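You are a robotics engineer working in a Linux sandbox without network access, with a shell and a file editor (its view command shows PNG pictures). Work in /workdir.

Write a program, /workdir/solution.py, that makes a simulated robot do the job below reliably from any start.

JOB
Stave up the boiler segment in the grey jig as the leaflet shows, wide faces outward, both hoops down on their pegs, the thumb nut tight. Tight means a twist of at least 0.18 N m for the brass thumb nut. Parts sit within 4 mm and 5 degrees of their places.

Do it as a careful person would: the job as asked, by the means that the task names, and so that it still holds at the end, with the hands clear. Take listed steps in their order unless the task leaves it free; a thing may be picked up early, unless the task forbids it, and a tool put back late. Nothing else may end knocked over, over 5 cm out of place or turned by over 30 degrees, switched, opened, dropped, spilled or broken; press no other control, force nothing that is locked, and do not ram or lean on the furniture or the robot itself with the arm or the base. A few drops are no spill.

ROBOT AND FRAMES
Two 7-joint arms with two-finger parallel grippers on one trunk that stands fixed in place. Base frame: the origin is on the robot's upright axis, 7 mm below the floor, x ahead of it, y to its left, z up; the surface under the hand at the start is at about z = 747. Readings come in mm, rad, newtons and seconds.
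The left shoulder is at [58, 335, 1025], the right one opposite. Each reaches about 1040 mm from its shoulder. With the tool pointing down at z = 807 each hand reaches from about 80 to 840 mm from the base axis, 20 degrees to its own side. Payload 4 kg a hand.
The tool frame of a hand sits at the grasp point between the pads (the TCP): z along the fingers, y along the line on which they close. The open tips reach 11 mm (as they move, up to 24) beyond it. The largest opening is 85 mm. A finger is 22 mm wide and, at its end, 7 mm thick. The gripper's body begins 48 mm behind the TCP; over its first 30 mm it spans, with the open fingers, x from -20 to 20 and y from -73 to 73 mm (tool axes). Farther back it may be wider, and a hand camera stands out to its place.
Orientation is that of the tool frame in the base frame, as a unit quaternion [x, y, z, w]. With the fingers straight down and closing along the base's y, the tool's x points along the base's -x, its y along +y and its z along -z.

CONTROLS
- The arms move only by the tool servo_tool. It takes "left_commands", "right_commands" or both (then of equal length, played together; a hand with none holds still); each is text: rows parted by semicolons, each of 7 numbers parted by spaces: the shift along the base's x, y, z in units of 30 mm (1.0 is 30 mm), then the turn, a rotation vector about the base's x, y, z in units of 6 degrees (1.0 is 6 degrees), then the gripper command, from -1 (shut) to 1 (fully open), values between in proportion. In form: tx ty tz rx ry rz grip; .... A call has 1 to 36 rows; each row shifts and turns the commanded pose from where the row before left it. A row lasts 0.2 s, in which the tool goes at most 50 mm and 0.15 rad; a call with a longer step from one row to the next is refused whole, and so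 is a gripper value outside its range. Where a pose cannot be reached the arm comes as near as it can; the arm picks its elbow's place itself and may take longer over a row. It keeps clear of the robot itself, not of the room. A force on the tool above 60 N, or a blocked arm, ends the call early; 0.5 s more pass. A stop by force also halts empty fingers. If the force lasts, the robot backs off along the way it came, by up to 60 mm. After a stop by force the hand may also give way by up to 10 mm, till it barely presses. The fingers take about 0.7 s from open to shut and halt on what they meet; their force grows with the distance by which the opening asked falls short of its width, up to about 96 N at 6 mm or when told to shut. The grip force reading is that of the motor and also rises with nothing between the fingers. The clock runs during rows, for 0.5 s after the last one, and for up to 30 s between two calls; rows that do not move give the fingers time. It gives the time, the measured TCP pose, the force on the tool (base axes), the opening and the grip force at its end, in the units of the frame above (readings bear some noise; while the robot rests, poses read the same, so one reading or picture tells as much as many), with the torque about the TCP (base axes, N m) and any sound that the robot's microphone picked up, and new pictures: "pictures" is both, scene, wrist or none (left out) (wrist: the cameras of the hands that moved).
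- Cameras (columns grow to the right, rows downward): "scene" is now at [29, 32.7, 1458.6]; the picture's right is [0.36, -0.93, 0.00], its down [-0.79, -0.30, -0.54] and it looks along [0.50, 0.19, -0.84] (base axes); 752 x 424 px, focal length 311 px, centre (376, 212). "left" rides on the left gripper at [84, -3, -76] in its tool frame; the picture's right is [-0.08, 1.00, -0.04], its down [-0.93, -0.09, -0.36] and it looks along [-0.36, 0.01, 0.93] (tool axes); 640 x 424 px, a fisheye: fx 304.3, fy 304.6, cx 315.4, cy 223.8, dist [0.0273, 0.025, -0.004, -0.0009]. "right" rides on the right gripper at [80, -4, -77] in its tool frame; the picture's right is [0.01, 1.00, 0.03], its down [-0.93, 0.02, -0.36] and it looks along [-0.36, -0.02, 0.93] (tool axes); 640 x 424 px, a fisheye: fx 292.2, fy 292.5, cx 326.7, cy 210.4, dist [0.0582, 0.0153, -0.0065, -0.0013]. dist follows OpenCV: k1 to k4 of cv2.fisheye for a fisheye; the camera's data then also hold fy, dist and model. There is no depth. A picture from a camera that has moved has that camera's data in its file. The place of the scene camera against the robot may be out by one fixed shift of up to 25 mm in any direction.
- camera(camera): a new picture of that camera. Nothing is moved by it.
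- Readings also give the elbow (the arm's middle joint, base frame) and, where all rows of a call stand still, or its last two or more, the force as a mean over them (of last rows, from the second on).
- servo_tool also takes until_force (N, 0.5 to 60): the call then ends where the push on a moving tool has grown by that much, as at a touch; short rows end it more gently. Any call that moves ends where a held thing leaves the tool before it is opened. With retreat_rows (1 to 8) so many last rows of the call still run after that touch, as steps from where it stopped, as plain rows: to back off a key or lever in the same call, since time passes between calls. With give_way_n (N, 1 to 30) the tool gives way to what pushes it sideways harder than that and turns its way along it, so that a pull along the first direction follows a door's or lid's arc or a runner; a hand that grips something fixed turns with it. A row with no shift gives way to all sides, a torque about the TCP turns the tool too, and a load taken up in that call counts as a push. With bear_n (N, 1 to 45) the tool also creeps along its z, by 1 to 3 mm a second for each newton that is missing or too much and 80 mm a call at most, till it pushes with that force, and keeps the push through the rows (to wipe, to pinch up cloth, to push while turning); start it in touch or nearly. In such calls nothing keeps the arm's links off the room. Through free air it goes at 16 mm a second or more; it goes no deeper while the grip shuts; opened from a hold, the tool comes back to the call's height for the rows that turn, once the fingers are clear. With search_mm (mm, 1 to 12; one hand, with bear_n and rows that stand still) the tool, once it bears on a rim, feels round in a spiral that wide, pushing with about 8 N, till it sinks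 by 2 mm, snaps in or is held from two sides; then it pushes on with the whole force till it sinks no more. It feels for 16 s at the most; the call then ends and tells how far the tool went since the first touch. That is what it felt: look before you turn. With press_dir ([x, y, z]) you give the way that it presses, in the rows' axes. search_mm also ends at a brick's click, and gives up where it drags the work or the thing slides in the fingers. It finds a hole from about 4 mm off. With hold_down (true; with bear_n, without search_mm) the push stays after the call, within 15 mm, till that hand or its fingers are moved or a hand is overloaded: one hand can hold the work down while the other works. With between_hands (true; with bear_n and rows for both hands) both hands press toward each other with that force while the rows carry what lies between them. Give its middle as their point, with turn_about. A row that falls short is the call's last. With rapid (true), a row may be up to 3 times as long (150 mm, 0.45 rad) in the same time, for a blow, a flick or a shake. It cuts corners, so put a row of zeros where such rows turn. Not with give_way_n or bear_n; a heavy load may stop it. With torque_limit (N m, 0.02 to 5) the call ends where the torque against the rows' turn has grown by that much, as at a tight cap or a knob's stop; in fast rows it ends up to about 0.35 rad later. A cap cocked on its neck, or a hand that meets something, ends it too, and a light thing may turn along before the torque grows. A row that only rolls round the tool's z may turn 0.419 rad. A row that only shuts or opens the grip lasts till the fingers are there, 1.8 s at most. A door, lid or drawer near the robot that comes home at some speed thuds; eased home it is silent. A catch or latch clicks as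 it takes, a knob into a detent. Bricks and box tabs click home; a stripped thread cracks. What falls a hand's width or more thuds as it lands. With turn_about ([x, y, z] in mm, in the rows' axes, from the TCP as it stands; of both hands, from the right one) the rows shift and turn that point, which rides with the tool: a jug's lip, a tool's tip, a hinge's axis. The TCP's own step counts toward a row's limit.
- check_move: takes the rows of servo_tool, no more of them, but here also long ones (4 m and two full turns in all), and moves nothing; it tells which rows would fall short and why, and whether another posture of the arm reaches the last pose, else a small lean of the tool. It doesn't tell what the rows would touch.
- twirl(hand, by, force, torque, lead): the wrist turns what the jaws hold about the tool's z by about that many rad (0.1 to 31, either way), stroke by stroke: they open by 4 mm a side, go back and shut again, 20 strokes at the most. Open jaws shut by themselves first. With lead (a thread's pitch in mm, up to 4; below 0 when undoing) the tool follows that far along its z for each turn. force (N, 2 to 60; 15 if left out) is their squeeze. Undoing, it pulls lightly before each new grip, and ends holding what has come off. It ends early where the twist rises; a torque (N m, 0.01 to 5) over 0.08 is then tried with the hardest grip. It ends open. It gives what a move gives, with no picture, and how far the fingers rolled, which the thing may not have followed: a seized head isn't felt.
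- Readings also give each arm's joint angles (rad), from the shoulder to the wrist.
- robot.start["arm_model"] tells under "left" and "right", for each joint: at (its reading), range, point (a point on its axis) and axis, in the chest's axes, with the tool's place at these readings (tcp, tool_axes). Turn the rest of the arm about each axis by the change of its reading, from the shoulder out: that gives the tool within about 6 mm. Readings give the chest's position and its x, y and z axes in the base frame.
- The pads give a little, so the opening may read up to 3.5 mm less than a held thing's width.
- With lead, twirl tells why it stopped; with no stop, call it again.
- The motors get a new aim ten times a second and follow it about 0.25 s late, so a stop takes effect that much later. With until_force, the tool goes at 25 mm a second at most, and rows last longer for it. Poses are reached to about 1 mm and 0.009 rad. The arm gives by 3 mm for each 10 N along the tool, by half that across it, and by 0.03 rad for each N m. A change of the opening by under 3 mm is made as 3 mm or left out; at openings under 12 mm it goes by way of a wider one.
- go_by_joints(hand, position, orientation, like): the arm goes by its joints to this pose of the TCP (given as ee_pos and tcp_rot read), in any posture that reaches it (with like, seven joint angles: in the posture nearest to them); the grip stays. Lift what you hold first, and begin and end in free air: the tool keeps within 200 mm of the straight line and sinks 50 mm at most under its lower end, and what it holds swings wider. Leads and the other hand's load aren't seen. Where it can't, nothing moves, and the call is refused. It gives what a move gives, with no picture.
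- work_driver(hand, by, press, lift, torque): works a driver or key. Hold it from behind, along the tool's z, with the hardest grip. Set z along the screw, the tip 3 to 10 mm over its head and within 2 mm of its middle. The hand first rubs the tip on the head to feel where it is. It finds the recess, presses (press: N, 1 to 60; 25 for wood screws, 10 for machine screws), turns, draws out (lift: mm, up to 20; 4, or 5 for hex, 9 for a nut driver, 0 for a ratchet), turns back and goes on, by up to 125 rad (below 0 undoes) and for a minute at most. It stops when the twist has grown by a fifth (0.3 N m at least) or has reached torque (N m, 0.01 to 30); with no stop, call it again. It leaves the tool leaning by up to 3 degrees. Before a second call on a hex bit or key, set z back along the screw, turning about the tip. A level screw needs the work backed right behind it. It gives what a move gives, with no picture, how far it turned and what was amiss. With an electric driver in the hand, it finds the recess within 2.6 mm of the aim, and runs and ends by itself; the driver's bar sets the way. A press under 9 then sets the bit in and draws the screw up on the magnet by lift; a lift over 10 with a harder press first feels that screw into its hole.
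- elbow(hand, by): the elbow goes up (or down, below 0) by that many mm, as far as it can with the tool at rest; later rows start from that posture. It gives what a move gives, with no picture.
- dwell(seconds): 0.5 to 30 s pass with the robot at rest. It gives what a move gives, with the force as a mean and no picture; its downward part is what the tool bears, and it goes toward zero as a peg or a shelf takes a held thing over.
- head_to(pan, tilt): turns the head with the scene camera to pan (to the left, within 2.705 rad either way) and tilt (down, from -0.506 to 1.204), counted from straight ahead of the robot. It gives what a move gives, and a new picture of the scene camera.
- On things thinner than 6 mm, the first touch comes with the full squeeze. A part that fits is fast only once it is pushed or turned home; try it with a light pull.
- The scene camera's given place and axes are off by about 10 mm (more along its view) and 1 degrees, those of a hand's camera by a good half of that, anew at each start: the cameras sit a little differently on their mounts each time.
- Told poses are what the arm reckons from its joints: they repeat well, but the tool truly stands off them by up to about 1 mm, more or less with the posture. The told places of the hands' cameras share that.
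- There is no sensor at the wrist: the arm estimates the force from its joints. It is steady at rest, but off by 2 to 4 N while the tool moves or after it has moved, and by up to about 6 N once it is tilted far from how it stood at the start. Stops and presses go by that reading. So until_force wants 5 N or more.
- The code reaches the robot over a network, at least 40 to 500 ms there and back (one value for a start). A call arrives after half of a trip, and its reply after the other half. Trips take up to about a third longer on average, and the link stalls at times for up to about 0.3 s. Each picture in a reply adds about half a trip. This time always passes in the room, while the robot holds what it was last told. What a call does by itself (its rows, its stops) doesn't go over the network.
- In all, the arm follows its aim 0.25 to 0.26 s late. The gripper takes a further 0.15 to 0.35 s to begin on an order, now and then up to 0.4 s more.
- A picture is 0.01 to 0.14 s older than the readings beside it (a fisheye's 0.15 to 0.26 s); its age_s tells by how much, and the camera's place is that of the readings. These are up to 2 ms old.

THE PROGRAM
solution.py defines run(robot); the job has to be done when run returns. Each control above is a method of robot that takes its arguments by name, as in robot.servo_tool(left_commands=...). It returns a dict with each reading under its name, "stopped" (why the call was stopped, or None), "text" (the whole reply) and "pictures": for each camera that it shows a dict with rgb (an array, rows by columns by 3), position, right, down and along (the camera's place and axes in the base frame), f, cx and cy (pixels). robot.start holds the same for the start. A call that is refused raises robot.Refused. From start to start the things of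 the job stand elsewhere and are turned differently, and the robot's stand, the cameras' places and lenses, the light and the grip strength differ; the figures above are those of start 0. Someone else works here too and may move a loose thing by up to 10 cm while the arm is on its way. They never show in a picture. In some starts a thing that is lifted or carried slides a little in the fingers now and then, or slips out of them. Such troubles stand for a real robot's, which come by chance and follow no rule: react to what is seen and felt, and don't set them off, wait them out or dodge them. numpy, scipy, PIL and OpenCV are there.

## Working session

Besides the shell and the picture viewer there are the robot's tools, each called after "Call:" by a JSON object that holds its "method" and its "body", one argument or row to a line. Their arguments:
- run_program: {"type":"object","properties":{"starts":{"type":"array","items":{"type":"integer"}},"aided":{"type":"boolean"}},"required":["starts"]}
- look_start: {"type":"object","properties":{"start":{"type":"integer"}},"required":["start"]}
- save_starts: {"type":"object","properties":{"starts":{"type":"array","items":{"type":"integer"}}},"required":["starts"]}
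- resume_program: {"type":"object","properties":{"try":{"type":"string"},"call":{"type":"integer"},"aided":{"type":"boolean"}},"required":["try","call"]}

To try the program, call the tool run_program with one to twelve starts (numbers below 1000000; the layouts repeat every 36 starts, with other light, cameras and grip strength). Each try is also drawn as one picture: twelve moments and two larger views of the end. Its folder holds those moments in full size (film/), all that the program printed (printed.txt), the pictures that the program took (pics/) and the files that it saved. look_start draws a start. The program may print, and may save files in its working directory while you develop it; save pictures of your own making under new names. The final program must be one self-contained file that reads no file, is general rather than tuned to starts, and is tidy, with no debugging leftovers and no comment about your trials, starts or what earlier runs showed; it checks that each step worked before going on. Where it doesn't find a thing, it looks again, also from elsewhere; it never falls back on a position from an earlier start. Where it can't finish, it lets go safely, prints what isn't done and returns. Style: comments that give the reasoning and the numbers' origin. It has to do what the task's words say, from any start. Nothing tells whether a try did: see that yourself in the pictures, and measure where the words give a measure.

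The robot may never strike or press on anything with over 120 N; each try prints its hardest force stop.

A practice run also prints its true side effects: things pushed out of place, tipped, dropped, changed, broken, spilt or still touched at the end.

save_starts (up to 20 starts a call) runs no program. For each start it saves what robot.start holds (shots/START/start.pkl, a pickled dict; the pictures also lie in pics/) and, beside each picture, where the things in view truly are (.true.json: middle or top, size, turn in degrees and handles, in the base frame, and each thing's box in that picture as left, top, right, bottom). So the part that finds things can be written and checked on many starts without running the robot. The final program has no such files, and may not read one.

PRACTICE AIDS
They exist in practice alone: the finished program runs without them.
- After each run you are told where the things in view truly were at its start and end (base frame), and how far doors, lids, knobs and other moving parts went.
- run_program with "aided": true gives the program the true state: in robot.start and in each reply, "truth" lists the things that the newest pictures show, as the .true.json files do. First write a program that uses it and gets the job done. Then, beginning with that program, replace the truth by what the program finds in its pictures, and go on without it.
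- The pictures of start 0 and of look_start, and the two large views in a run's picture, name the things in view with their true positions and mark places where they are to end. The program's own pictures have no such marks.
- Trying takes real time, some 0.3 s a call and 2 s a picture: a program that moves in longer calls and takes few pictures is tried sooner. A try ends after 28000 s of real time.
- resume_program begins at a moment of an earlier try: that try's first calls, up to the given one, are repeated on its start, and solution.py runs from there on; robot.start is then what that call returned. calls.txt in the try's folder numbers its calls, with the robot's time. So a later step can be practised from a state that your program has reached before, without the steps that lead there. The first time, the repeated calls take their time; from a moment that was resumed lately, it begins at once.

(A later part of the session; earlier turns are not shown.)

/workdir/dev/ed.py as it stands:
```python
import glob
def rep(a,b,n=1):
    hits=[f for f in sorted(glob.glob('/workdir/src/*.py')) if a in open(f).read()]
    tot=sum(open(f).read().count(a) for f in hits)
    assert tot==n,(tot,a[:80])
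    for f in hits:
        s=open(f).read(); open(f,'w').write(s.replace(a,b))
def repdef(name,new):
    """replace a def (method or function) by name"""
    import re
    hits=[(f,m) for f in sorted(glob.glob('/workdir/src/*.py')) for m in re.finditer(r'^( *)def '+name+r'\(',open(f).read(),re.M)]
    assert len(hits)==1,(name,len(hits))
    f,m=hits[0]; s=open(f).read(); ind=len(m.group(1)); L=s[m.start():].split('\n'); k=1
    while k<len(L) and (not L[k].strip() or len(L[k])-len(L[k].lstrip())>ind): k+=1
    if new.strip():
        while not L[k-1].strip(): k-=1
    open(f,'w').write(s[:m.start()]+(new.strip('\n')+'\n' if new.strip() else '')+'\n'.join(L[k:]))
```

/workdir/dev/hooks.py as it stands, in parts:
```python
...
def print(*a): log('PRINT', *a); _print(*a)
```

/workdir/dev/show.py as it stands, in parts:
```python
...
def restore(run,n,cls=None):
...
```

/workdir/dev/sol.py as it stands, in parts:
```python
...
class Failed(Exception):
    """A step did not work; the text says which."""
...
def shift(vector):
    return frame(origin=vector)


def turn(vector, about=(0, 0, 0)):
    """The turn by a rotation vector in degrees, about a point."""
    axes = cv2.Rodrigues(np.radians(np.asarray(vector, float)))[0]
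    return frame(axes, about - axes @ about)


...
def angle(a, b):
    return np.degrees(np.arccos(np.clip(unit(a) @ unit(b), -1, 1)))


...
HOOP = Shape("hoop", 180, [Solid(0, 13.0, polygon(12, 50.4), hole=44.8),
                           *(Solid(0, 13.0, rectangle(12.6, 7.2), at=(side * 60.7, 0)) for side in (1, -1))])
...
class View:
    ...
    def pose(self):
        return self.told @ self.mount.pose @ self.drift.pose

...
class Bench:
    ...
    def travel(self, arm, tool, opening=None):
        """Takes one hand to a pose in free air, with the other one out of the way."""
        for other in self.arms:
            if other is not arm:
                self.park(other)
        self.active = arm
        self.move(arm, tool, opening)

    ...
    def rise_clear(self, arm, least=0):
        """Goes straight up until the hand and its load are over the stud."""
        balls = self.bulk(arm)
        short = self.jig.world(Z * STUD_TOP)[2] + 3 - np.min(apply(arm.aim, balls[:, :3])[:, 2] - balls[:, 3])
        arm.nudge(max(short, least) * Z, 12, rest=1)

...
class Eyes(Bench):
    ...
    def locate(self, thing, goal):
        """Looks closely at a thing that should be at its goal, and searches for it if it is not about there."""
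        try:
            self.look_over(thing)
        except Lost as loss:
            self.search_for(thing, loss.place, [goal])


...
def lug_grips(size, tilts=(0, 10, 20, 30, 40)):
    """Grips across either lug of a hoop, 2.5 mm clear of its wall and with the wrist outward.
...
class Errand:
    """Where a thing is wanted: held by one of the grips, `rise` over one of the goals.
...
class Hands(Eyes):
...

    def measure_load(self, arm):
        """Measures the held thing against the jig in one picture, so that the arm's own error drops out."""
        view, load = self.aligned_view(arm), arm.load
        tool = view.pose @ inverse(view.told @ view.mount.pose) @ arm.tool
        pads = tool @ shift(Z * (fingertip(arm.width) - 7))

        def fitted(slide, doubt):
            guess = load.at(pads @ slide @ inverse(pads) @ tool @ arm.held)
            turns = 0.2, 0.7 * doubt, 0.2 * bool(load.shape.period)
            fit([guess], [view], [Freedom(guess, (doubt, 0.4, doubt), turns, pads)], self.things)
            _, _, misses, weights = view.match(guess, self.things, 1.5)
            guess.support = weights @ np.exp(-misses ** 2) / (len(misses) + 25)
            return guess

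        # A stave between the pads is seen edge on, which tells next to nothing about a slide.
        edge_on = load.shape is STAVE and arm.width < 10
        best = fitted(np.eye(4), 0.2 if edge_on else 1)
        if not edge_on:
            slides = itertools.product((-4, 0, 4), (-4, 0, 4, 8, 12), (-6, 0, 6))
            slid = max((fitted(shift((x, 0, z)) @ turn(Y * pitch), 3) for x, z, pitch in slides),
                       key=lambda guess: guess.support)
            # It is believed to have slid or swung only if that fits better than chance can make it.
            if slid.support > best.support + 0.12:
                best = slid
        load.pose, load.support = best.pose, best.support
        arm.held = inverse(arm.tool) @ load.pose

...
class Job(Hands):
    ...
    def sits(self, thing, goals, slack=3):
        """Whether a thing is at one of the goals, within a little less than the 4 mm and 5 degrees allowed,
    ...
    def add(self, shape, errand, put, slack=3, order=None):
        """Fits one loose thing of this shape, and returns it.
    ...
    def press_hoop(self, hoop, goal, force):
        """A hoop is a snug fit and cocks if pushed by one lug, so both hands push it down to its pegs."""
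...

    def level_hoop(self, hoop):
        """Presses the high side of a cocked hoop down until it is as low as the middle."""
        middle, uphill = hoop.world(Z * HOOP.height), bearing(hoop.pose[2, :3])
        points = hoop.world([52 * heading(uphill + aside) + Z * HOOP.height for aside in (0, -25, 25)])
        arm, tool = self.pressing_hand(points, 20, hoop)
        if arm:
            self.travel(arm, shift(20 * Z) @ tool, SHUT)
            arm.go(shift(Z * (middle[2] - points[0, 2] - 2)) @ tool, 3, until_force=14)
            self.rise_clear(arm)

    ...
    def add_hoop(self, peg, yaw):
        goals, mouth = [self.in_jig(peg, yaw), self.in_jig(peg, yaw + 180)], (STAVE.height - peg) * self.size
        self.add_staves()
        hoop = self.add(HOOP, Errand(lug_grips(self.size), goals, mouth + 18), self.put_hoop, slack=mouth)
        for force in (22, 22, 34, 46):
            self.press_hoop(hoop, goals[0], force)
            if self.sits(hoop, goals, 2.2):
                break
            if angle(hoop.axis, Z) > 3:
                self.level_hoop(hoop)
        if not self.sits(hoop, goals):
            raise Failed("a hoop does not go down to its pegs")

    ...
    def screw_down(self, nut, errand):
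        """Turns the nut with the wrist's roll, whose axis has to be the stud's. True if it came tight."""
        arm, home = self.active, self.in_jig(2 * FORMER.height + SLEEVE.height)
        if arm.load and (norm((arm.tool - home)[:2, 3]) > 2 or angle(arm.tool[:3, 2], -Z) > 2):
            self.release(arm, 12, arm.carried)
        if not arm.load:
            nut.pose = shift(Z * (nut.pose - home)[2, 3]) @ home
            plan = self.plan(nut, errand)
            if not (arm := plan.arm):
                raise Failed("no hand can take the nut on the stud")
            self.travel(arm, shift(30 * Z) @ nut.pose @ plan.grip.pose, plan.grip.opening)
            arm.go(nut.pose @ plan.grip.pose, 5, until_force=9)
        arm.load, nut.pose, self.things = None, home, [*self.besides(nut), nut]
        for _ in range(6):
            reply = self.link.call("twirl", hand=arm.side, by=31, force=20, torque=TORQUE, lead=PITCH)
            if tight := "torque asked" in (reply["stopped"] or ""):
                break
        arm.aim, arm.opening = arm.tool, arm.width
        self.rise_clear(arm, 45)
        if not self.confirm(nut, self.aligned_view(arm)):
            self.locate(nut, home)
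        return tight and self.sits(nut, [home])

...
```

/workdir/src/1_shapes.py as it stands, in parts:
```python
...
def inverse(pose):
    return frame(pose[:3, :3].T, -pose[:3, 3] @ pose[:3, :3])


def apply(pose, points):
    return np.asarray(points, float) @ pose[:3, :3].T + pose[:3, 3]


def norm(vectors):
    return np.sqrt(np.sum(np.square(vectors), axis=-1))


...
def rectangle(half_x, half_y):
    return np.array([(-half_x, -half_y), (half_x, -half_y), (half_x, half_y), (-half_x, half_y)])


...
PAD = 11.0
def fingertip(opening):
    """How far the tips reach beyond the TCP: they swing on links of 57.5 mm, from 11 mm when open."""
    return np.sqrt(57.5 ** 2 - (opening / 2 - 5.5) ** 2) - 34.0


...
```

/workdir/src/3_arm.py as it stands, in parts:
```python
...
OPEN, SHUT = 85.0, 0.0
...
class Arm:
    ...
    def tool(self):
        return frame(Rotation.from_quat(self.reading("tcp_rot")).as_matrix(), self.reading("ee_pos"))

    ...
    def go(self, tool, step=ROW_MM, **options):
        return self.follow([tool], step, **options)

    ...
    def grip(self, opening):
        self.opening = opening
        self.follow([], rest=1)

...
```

View /tmp/a.png

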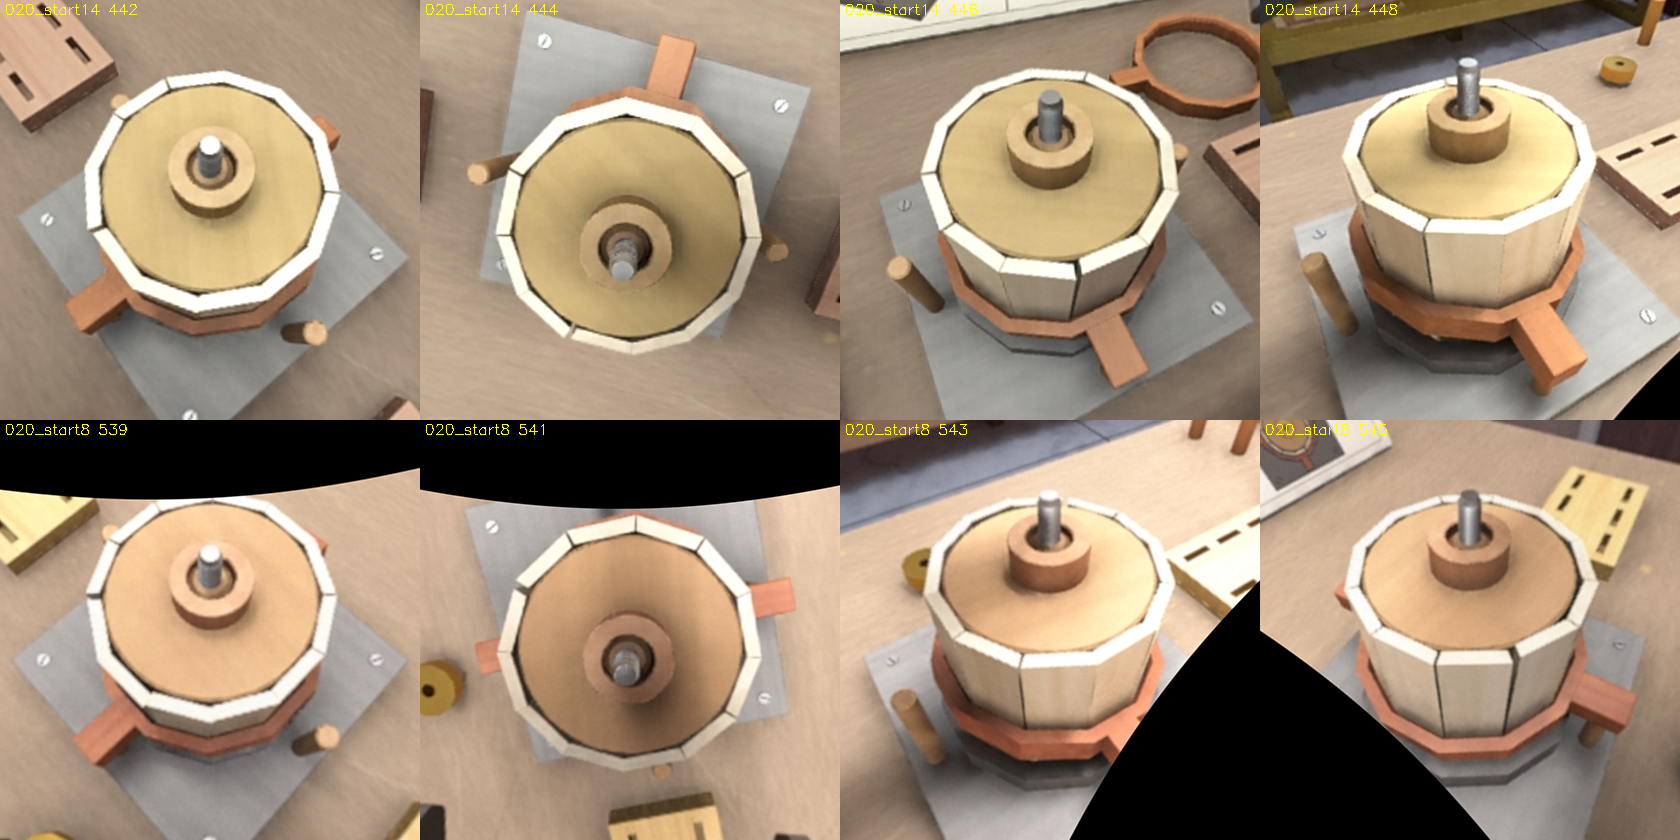

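View /workdir/runs/020_start14/film.png

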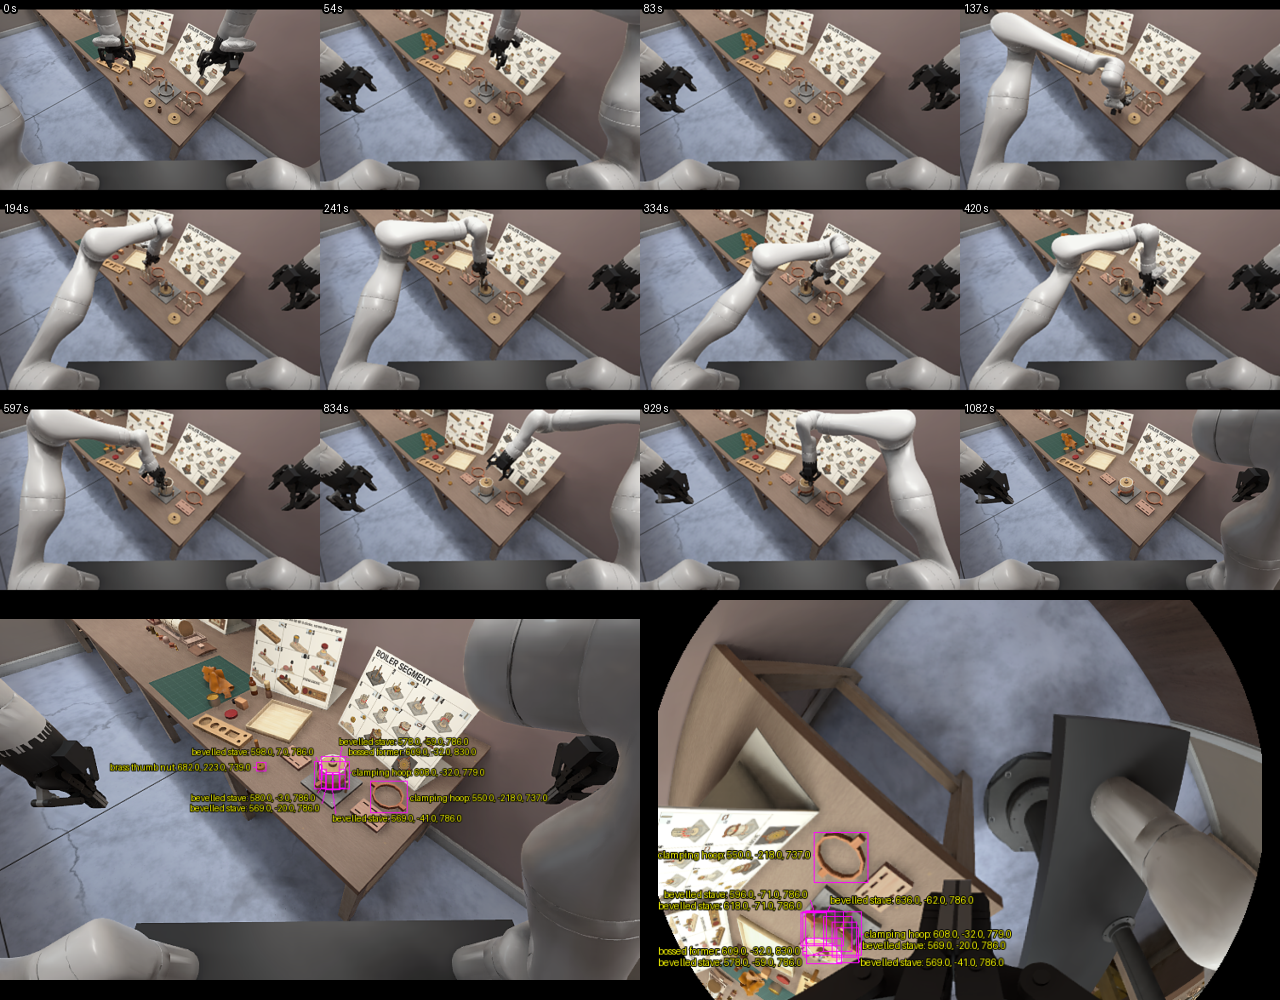

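```bash
cd /workdir/dev && sed -n 262,327p ../src/1_shapes.py; cat > /tmp/t.py <<'EOF'
from show import *
for run,ns in (('020_start14',(436,450,468)),('020_start8',(533,547,565))):
  for n in ns:
    b=restore(run,n)
    for a in b.arms:
        if norm(a.tool[:3,3]-b.jig.origin)>150: continue
        T=inverse(b.jig.pose)@a.tool
        c=np.c_[rectangle(PAD,7),[fingertip(SHUT)]*4]
        P=apply(T,c); print(run,n,a.side,'size',round(b.size,3),'z',T[:3,2].round(2),'y',T[:3,1].round(2)); print('  ',P.round(1).tolist(), 'r',norm(P[:,:2]).round(1))
EOF
python3 - < /tmp/t.py
```

```text
    @property
    def hull(self):
        return self.world(self.shape.hull)

    @property
    def end_for_end(self):
        return turn(Y * 180, self.shape.middle * self.size)

    def resting(self, attitude):
        """The pose with these axes in which the thing's middle is over the origin and it touches z = 0."""
        turned = self.at(frame(attitude[:3, :3]))
        return shift(-np.r_[turned.middle[:2], turned.hull[:, 2].min()]) @ turned.pose

    def hides(self, points, eye, skin=0.15):
        points, eye = self.local(points), self.local(eye)
        sight = unit(eye - points)
        hidden = np.zeros(len(points), bool)
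        for solid in self.shape.solids:
            away = solid.middle - eye
            near = ~hidden & (away @ away - (sight @ away) ** 2 < solid.extent ** 2)
            if near.any():
                hidden[near] = solid.hides(points[near], eye, skin)
        return hidden

    def edges(self, eye, others=()):
        """Points and tangents of the edges that can be seen from the eye."""
        rows = np.vstack([solid.edges(self.local(eye)) for solid in self.shape.solids])
        points, tangents = self.world(rows[:, :3]), rows[:, 3:] @ self.pose[:3, :3].T
        for thing in [self, *(other for other in others if other is not self)]:
            seen = ~thing.hides(points, eye)
            points, tangents = points[seen], tangents[seen]
        return points, tangents

    def distance(self, points):
        points = self.local(points)
        return self.size * np.min([solid.distance(points) for solid in self.shape.solids], axis=0)


# Half the width of a finger pad.
PAD = 11.0


def fingertip(opening):
    """How far the tips reach beyond the TCP: they swing on links of 57.5 mm, from 11 mm when open."""
    return np.sqrt(57.5 ** 2 - (opening / 2 - 5.5) ** 2) - 34.0


def finger_balls(opening):
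    """Both fingers as rows of centre and radius in the tool frame: pads of 22 x 7 mm, then the links."""
    tip, half = fingertip(opening), opening / 2
    balls = [(x, half + 3.5, tip - back, 3.6) for x in (-8, -4, 0, 4, 8) for back in (3, 8, 14, 20, 26, 32)]
    balls += [(x, half + out, tip - back, radius) for x in (-6, 6) for out, back, radius
              in ((7, 24, 5), (8, 33, 6), (9, 44, 8), (18, 47, 8), (26, 52, 8))]
    balls += [(x, (half + 26) * (1 - part) + 60 * part, (tip - 52) * (1 - part) - 72 * part, 10)
              for x in (-8, 8) for part in (0.3, 0.65, 1)]
    balls += [(x, (half + 9) * (1 - part) + 14 * part, (tip - 44) * (1 - part) - 77 * part, 8)
              for x in (-12, 12) for part in (0.2, 0.45, 0.7)]
    return np.vstack([balls, np.array(balls) * (1, -1, 1, 1)])


# Behind the fingers: the palm, the wrist, the camera on its bracket, and the plug opposite to it.
BODY_BALLS = np.array([(0, 0, -95, 40), (0, 0, -135, 46), (0, 0, -185, 50), (0, 0, -245, 50), (0, 0, -309, 60),
                       (86, 0, -86, 24), (62, 0, -112, 22), (50, 0, -160, 36), (-55, 0, -110, 22)], float)


020_start14 436 left size 0.991 z [ 0.28  0.29 -0.91] y [-0.05  0.96  0.29]
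   [[21.0, -63.8, 48.5], [-0.1, -62.9, 42.2], [-0.8, -49.6, 46.3], [20.3, -50.4, 52.5]] r [67.2 62.9 49.6 54.4]
020_start14 436 right size 0.991 z [-0.29 -0.28 -0.92] y [-0.04  0.96 -0.28]
   [[1.0, 51.1, 111.2], [-20.0, 52.0, 117.5], [-20.6, 65.4, 113.5], [0.4, 64.5, 107.2]] r [51.1 55.7 68.6 64.5]
020_start14 450 right size 0.991 z [ 0.19 -0.05 -0.98] y [0.85 0.51 0.14]
   [[56.7, -37.8, 53.5], [45.9, -18.9, 50.4], [57.8, -11.8, 52.4], [68.6, -30.7, 55.4]] r [68.2 49.7 59.  75.2]
020_start14 468 right size 0.991 z [ 0.19 -0.05 -0.98] y [0.85 0.5  0.14]
   [[56.6, -37.8, 53.4], [45.9, -18.8, 50.3], [57.9, -11.8, 52.3], [68.5, -30.8, 55.4]] r [68.  49.6 59.1 75.1]
020_start8 533 left size 0.984 z [ 0.28  0.29 -0.91] y [-0.04  0.95  0.29]
   [[20.4, -64.2, 48.2], [-0.7, -63.3, 42.0], [-1.3, -49.9, 46.1], [19.8, -50.9, 52.3]] r [67.4 63.3 49.9 54.6]
020_start8 533 right size 0.984 z [-0.29 -0.29 -0.91] y [-0.04  0.96 -0.29]
   [[0.5, 49.8, 109.8], [-20.5, 50.9, 116.2], [-21.1, 64.3, 112.1], [-0.0, 63.2, 105.7]] r [49.8 54.8 67.6 63.2]
020_start8 547 left size 0.984 z [ 0.06  0.2  -0.98] y [ 0.5  -0.85 -0.15]
   [[39.4, 35.7, 43.2], [58.4, 46.4, 46.5], [65.4, 34.4, 44.4], [46.4, 23.8, 41.2]] r [53.2 74.5 73.9 52.2]
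020_start8 565 left size 0.984 z [ 0.2  -0.06 -0.98] y [-0.48  0.86 -0.15]
   [[71.5, 22.5, 46.7], [52.8, 11.5, 43.4], [46.0, 23.6, 41.4], [64.8, 34.6, 44.6]] r [75.  54.  51.7 73.5]
```

```bash
cd /workdir/dev && python3 - <<'EOF'
from ed import *
repdef('level_hoop','''
    def level_hoop(self, hoop, errand):
        """A hoop that has rolled about its lugs is righted by the flat pads as they squeeze one lug."""
        hoop.pose = hoop.pose @ turn(X * -np.degrees(np.arcsin(hoop.pose[2, 1])), HOOP.middle)
        arm = self.reach_round(hoop, errand)
        arm.grip(SHUT)
        arm.grip(arm.width + 12)
        self.rise_clear(arm)
        self.locate(hoop, errand.goals[0])
''')
rep('''        hoop = self.add(HOOP, Errand(lug_grips(self.size), goals, mouth + 18), self.put_hoop, slack=mouth)
        for force in (22, 22, 34, 46):
            self.press_hoop(hoop, goals[0], force)
            if self.sits(hoop, goals, 2.2):
                break
            if angle(hoop.axis, Z) > 3:
                self.level_hoop(hoop)
''','''        errand = Errand(lug_grips(self.size), goals, mouth + 18)
        hoop = self.add(HOOP, errand, self.put_hoop, slack=mouth)
        for force in (22, 22, 34, 46):
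            self.press_hoop(hoop, goals[0], force)
            if abs(angle(hoop.pose[:3, 1], Z) - 90) > 2:
                self.level_hoop(hoop, errand)
            if self.sits(hoop, goals, 2.2):
                break
''')
rep('''            plan = self.plan(nut, errand)
            if not (arm := plan.arm):
                raise Failed("no hand can take the nut on the stud")
            self.travel(arm, shift(30 * Z) @ nut.pose @ plan.grip.pose, plan.grip.opening)
            arm.go(nut.pose @ plan.grip.pose, 5, until_force=9)
''','''            arm = self.reach_round(nut, errand)
''')
rep('''    def measure_load(self, arm):''','''    def reach_round(self, thing, errand):
        """Brings the open fingers round a thing that is already at its goal, and returns that arm."""
        plan = self.plan(thing, errand)
        if not plan.arm:
            raise Failed(f"no hand can take hold of a {thing.shape.name} in the jig")
        self.travel(plan.arm, shift(errand.rise * Z) @ thing.pose @ plan.grip.pose, plan.grip.opening)
        plan.arm.go(thing.pose @ plan.grip.pose, 5, until_force=9)
        return plan.arm

    def measure_load(self, arm):''')
EOF
./sm 020 2 | head -150
```

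```text
== 020_start2 3809.2 s cpu 733.91
#47 sleev l15 c0.68 h0.48 *p-0,3,-0 low(-0.1,0.2,77.1) FEEL[-0.1, -0.2, -77.2] low(0.1,-0.2,-0.4) c0.85
#63 stave l24 c1.0 h *z-2,0,-4 low(-0.8,0.7,15.7) FEEL[-1.8, 0.3, 0.0] low(0.9,0.2,4.2)
#124 stave l16 c0.9 h *p-6,-0,-0 low(1.3,0.9,13.2) FEEL[-1.0, 0.8, -11.3] low(2,0.6,1.7) c0.89
#178 stave l24 c0.84 h *r2,0,4 low(-0.6,0.9,6.4)
  I stave 0.0 > 0.15 [17. 32. 55.9] z [-0.0 -0.0 1. ] true (-14.4, -4.2, 3.5) tilt 22/1
  LOST stave [21. 37. 58.]
  I stave 0.48 > 0.27 [-262.5 5.5 7.2] z [1. -0.0 0.0] 
  I stave 0.39 > 0.07 [-253.8 65. 39.6] z [-0.5 0.2 0.7] 
  I stave 0.41 > 0.09 [-250.7 67.4 37.1] z [-0.6 0.1 0.7] 
  I stave 0.44 > 0.41 [-569.5 119.7 45.6] z [0.0 -0.3 0.9] 
  I stave 0.41 > 0.03 [-25.2 158.5 107.4] z [0.7 -0.5 0.3] 
  I stave 0.37 > 0.11 [2.8 143.6 131.1] z [0.5 -0.6 0.5] 
#376 stave r24 c0.7 h low(0.3,-1,15.4) FEEL[-0.6, -0.1, 0.0] low(-0.5,-1.1,15.4) h *x4,0,2 low(0.7,-0.9,13.2) FEEL[-0.4, 0.0, 0.0] low(-1,-0.6,13.3)
  ASIDE
 h0.26 TRUE6.7,0.7,2.7 1/0
#420 stave l24 c0.86 h low(-0.1,-1,15.1) FEEL[-0.1, 0.6, -0.3] low(1,-0.6,15.0) h low(-0.5,-1.2,14.1) FEEL[0.0, 0.6, -0.5] low(-0.6,-0.3,13.8)
  ASIDE
 h0.43 (set_down touch)
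  I stave 0.0 > 0.47 [-200. -136.8 44.3] z [-0. -0. 1.] true (1.6, 1.9, 1.1) tilt 0/0
#481 stave l24 c1.0 h *r-4,0,2 low(2.5,-0.3,14.5) FEEL[-0.5, 0.5, -0.3] low(2.9,-0.2,14.0) h TRUE-3.4,0.4,1.2 1/1 low(0.9,0.8,15.0) FEEL[1.5, 2.1, -15.8] low(2.8,2,-0.5) c0.93
#510 stave l16 c0.82 h (put_stave touch) low(0.8,1.3,20.9) FEEL[-2.2, -0.4, 0.0] low(-1.4,-2.1,21.0) h *p-6,-0,-0 (put_stave touch) low(2.1,1.6,21.1) FEEL[1.3, 0.4, -0.3] low(1.8,1.5,20.9)
  ASIDE
 h0.24 TRUE-0.8,1.1,0.1 4/0 (set_down touch)
  I stave 0.0 > 0.45 [-194.9 -139.2 44.6] z [-0. 0. 1.] true (1.1, 1.2, 0.8) tilt 0/0
#554 stave l16 c0.96 h (put_stave touch) low(0.6,1.8,21.0) FEEL[-2.2, 0.0, 0.1] low(-1,-0.2,20.8) h (put_stave touch) low(1.2,1.8,20.9) FEEL[0.8, 0.2, -0.7] low(0.4,0.8,20.8)
  ASIDE
 h0.32 (set_down touch)
  I stave 0.0 > 0.15 [-209.4 -141.8 44. ] z [0.0 0.0 1. ] 
  LOST stave [-200. -135. 45.]
#619 stave l16 c0.63 h *p-6,-0,-0 (put_stave touch) low(0.7,0.9,20.4) FEEL[-2.5, -0.1, 0.1] low(-1.1,-2,20.5) h TRUE-1.3,1.7,-0.1 5/0 (put_stave touch) low(2.9,2.2,20.3) FEEL[-2.4, -0.1, 0.1] low(0.6,0.4,20.7)
  ASIDE
 h0.22 TRUE-2.2,1.9,-0.6 4/0 (set_down touch)
#663 stave l16 c0.94 h (put_stave touch) low(2.7,1.8,20.6) FEEL[-2.0, 0.4, -0.5] low(1.6,0.9,20.1) h (put_stave touch) low(3.1,2.1,20.9) FEEL[1.1, -0.4, -0.8] low(4.4,3.3,20.1)
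  ASIDE
 h0.45 (set_down touch)
#707 stave l16 c0.73 h (put_stave touch) low(2.1,2.6,20.1) FEEL[-1.9, 0.2, 0.0] low(1.2,1.6,20.1) h (put_stave touch) low(1.6,1.5,20.6) FEEL[-2.8, -0.9, -3.6] low(-0.7,-3.4,16.8)
  ASIDE
 h0.41(0.1,-1.9,-0.1,-0.1,-0,-0.1) (set_down touch)
#768 stave l8 c0.84 h *p6,0,0 (put_stave touch) h TRUE0.9,-1.6,-0.4 4/0 (put_stave touch) low(0.6,0.4,21.5) FEEL[0.6, 0.2, -1.1] low(0.4,2.5,20.5)
  ASIDE
 h0.28 TRUE3.1,1.6,0.3 4/0 (set_down touch)
#806 stave l24 c0.97 h (put_stave touch) low(1.6,3.3,20.8) FEEL[-1.6, -0.2, 0.1] low(1,1.8,20.9) h TRUE-0.7,-0.3,-1.4 0/0 (put_stave touch) low(0.5,1.1,21.1) FEEL[-1.5, -0.7, -0.1] low(1.1,-0.2,21.2)
  ASIDE
 h0.04 TRUE2.7,-0,-0.4 0/0 (set_down touch)
#850 stave l24 c1.0 h (put_stave touch) low(1,3.1,20.6) FEEL[-1.7, -0.1, 0.1] low(0.6,1.5,21.1) h (put_stave touch) low(1.2,2.5,21.3) FEEL[-2.0, -0.4, -0.1] low(2.1,2.4,21.3)
  ASIDE
 h0.06 TRUE2.5,-0.4,-0.7 1/0 (set_down touch)
#894 stave l24 c1.0 h (put_stave touch) low(1.1,2.7,20.3) FEEL[-1.3, -0.4, -0.1] low(2.3,2.8,20.4) h (put_stave touch) low(0.5,1.2,21.0) FEEL[-1.8, 0.4, -0.1] low(-0.3,-0.6,20.6)
  ASIDE
 h0.08 TRUE2.8,0.7,-0 1/1 (set_down touch)
#938 stave l24 c0.97 h (put_stave touch) low(2.1,3,20.4) FEEL[-1.4, 0.2, 0.1] low(1.5,2.1,20.8) h (put_stave touch) low(0.8,1.9,21.2) FEEL[-1.7, 0.1, -0.1] low(0.2,-1,21.3)
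  ASIDE
 h0.1 TRUE2.5,0.9,-1.1 0/0 (set_down touch)
#982 stave l24 c1.0 h (put_stave touch) low(0.4,1.9,21.0) FEEL[-1.5, -0.4, -0.1] low(1.1,0.3,20.8) h (put_stave touch) low(1.1,2.4,21.3) FEEL[-1.4, 0.2, 0.0] low(-0.4,0,21.6)
  ASIDE
 h0.14 (set_down touch)
#1026 stave l24 c1.0 h (put_stave touch) low(1.8,3.6,20.6) FEEL[-1.4, 0.4, 0.0] low(0.9,2.4,20.6) h (put_stave touch) low(0.9,2.9,21.2) FEEL[-1.6, -0.1, -0.1] low(1.6,2.4,21.1)
  ASIDE
 h0.1 (set_down touch)
#1070 stave l24 c1.0 h (put_stave touch) low(1,3.4,20.6) FEEL[-0.2, -0.8, -0.2] low(1.3,3,20.6) h (put_stave touch) low(1.6,3,21.4) FEEL[0.2, -1.1, -0.5] low(2.9,2.9,21.0)
  ASIDE
 h0.05 (set_down touch)
#1114 stave l24 c1.0 h (put_stave touch) low(2,3.6,20.7) FEEL[-1.1, 0.4, -0.1] low(0.7,2.1,21.0) h TRUE-0.3,-0.2,-1.4 0/0 (put_stave touch) low(1,1.1,21.3) FEEL[-1.8, -0.5, -0.2] low(1.4,0.3,21.1)
  ASIDE
 h0.08 (set_down touch)
#1158 stave l24 c1.0 h (put_stave touch) low(1.9,3.3,20.9) FEEL[-1.6, -0.6, -0.1] low(2.7,2.3,21.1) h (put_stave touch) low(1.7,3.4,21.3) FEEL[-1.9, 0.0, 0.0] low(1.2,1.3,21.3)
  ASIDE
 h0.07 TRUE2.5,-0.1,-0.5 1/0 (set_down touch)
#1202 stave l24 c0.99 h (put_stave touch) low(2.7,3.7,20.6) FEEL[-1.6, 0.1, 0.0] low(1,2.7,20.6) h (put_stave touch) low(2.4,4.5,20.7) FEEL[-1.4, 0.4, 0.0] low(1,3.1,20.7)
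  ASIDE
 h0.09 (set_down touch)
#1246 stave l24 c1.0 h (put_stave touch) low(3,3.9,20.6) FEEL[-1.1, -0.5, -0.1] low(3.1,2.1,20.6) h (put_stave touch) low(0.7,1,21.2) FEEL[-2.2, 0.4, -0.2] low(0.4,-0.3,21.2)
  ASIDE
 h0.15 (set_down touch)
#1290 stave l24 c1.0 h (put_stave touch) low(0.5,1.9,20.9) FEEL[-1.8, 0.6, -0.3] low(-1.2,-0.5,20.7) h (put_stave touch) low(1.8,2.8,21.2) FEEL[-1.8, -0.1, -0.1] low(1.7,1.3,21.4)
  ASIDE
 h0.08 TRUE2.6,0.4,-1.3 1/1 (set_down touch)
#1334 stave l24 c0.87 h (put_stave touch) low(1.6,3.2,20.8) FEEL[-2.1, 0.3, -0.1] low(0.2,1.9,21.0) h (put_stave touch) low(2.4,3.3,21.1) FEEL[-2.4, -0.3, 0.1] low(3,2.7,21.0)
  ASIDE
 h0.08 (set_down touch)
  PRINT Stopped, since a stave could not be brought to its place. Not done: the staves, the upper former, the hoop on the short pegs, the hoop on the tall pegs, the thumb n
```

```bash
cd /workdir/dev && sed -n '/^#17[0-9] /,/^#215 /p' ../runs/020_start2/log.txt | grep -v 'look_at' | cut -c1-200 | sed 's/ j \[[^]]*\]//' | sed -n 10,60p; grep -n "^SURE\|PLAIN" ../src/2_vision.py; grep 'INSPECT stave 0.44' -B8 ../runs/020_start2/log.txt | grep camer | cut -d' ' -f1 | xargs
```

```text
     off [-0.9, 0.3, -0.5, -0.1, 0.2, 0.1]
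#175 401.7 l servo lower/carry [626.4, -22.0, 842.3] F [-0.8, 1.0, 6.4] w 4.8 74.1
     off [-0.8, 0.3, 3.2, 0.0, 0.3, 0.1]
#176 403.4 l servo release/grip [626.2, -21.9, 842.2] F [2.2, -0.1, 1.1] w 12.8 0.5
#177 405.4 l servo release/rise_clear [627.2, -22.1, 890.8] F [1.5, 0.1, -0.9] w 12.8 0.1
#178 405.4 l camer aligned_view/view [627.2, -22.1, 890.8] F [1.5, 0.1, -0.9] w 12.8 0.1
  confirm stave 0.94 [0.8, 0.2, 0.1, -0.4, 0.1, 0.3]
PICK stave left 1.39 tilt 24 at [177. -31.  49.] to [21. 37. 13.]
#179 412.6 l servo pick/travel [457.1, -59.3, 872.9] F [1.7, 1.0, 2.1] w 20.8 0.1
#180 412.6 l camer pick/view [457.1, -59.3, 872.9] F [1.7, 1.0, 2.1] w 20.8 0.1
  confirm stave 0.84 [0.8, -0.9, 0.1, -0.4, 0.1, -0.0]
#181 413.8 l servo attempt/pick [455.8, -59.4, 863.6] F [-0.7, 0.6, 2.3] w 20.8 0.0
#182 415.6 l servo attempt/pick [456.4, -59.1, 833.6] F [-0.6, 0.9, 2.3] w 20.8 0.1
#183 417.1 l servo pick/grip [456.4, -59.2, 833.4] F [-0.7, 0.8, 2.3] w 4.8 74.5
#184 418.4 l servo attempt/pick [456.2, -59.3, 853.5] F [0.8, 1.8, 1.0] w 4.8 74.2
#185 426.4 l servo attempt/travel [604.7, -24.9, 946.1] F [1.2, 0.0, 0.0] w 4.8 75.0
#186 427.6 l servo attempt/travel [604.9, -24.0, 946.7] F [1.2, 0.2, 0.2] w 4.8 74.5
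#187 427.6 l camer aligned_view/view [604.9, -24.0, 946.7] F [1.2, 0.2, 0.2] w 4.8 74.5
  inhand stave 0.81 0.53 [-0.1, 1.1, -0.4, 0.0, -0.0, -0.0] | true (1.5, 0.4, 0.2) tilt 1/0
INJ r2,0,4
#188 429.0 l servo put_stave/carry [603.2, -31.3, 946.6] F [0.3, 1.6, 1.3] w 4.8 74.3
     off [0.2, -0.5, -0.1, -0.1, -0.1, 0.1]
#189 433.0 l servo put_stave/carry [603.7, -31.0, 869.7] F [0.6, 0.5, 0.8] w 4.8 74.5
     off [0.5, -0.1, -0.2, -0.0, 0.0, 0.3]
#190 434.2 l servo put_stave/carry [605.5, -24.6, 868.6] F [0.8, 0.3, 0.6] w 4.8 74.4
     off [0.2, -0.6, 0.7, -0.1, 0.0, -0.3]
#191 435.9 l servo put_stave/carry [605.6, -24.5, 859.6] F [2.1, 1.3, 2.0] w 4.8 74.9
     off [0.4, -0.3, -0.2, -0.0, 0.0, -0.3]
#192 436.8 l servo put_stave/carry [605.8, -25.7, 859.9] F [2.7, 2.3, 1.3] w 4.8 74.5
     off [0.2, 0.2, 0.4, -0.0, 0.2, 0.3]
#193 438.6 l servo lower/carry [604.8, -25.9, 853.0] F [0.2, 0.1, 0.4] w 4.8 74.6 stopped in row 5 (left hand): touch
     off [-0.6, 0.9, 9.4, 0.4, -0.0, 0.5]
#194 440.2 l servo release/grip [604.9, -25.8, 853.4] F [1.7, 1.3, 0.8] w 12.8 0.0
#195 441.9 l servo release/rise_clear [605.3, -25.7, 898.6] F [1.4, -0.4, 0.6] w 12.8 0.0
#198 445.7 l camer aligned_view/view [633.0, -20.8, 898.7] F [0.4, 0.2, -0.1] w 85.3 0.0
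#200 451.6 l camer aligned_view/view [569.9, 2.6, 888.2] F [1.2, 0.8, 0.5] w 85.3 0.1
#202 454.5 l camer aligned_view/view [575.9, -27.9, 893.8] F [1.4, 1.4, 1.6] w 85.3 0.0
#204 459.9 l camer aligned_view/view [614.0, -12.5, 899.3] F [-0.9, 0.6, 2.3] w 85.3 0.1
INSPECT stave 0.0 > 0.15 [17.  32.  55.9] z [-0.01 -0.01  1.  ] true (-14.4, -4.2, 3.5) tilt 22/1
#205 463.6 l servo add/rise_clear [614.0, -12.5, 899.4] F [-0.8, 0.6, 2.5] w 85.3 0.1
LOST stave [21. 37. 58.]
#207 467.1 l camer aligned_view/view [543.6, -36.0, 909.1] F [2.4, -0.1, 0.6] w 85.3 0.0
#209 470.5 l camer aligned_view/view [525.6, -76.4, 892.6] F [2.9, 1.6, -0.4] w 85.3 0.0
#211 474.4 l camer aligned_view/view [592.2, 60.1, 902.8] F [-0.6, -0.1, 2.2] w 85.3 0.1
#213 477.5 l camer aligned_view/view [630.4, -24.0, 908.9] F [0.5, 0.0, 1.3] w 85.3 0.0
#215 479.8 l camer aligned_view/view [543.3, 54.7, 921.0] F [1.4, -0.6, 0.6] w 85.3 0.1
7:SURE, LIKELY = 0.56, 0.42
8:# The same for `outlined`: a chance fit stays under PLAIN, a true one in dim light is still over FAINT.
9:PLAIN, FAINT = 0.45, 0.36
#329 #331 #333 #335
```

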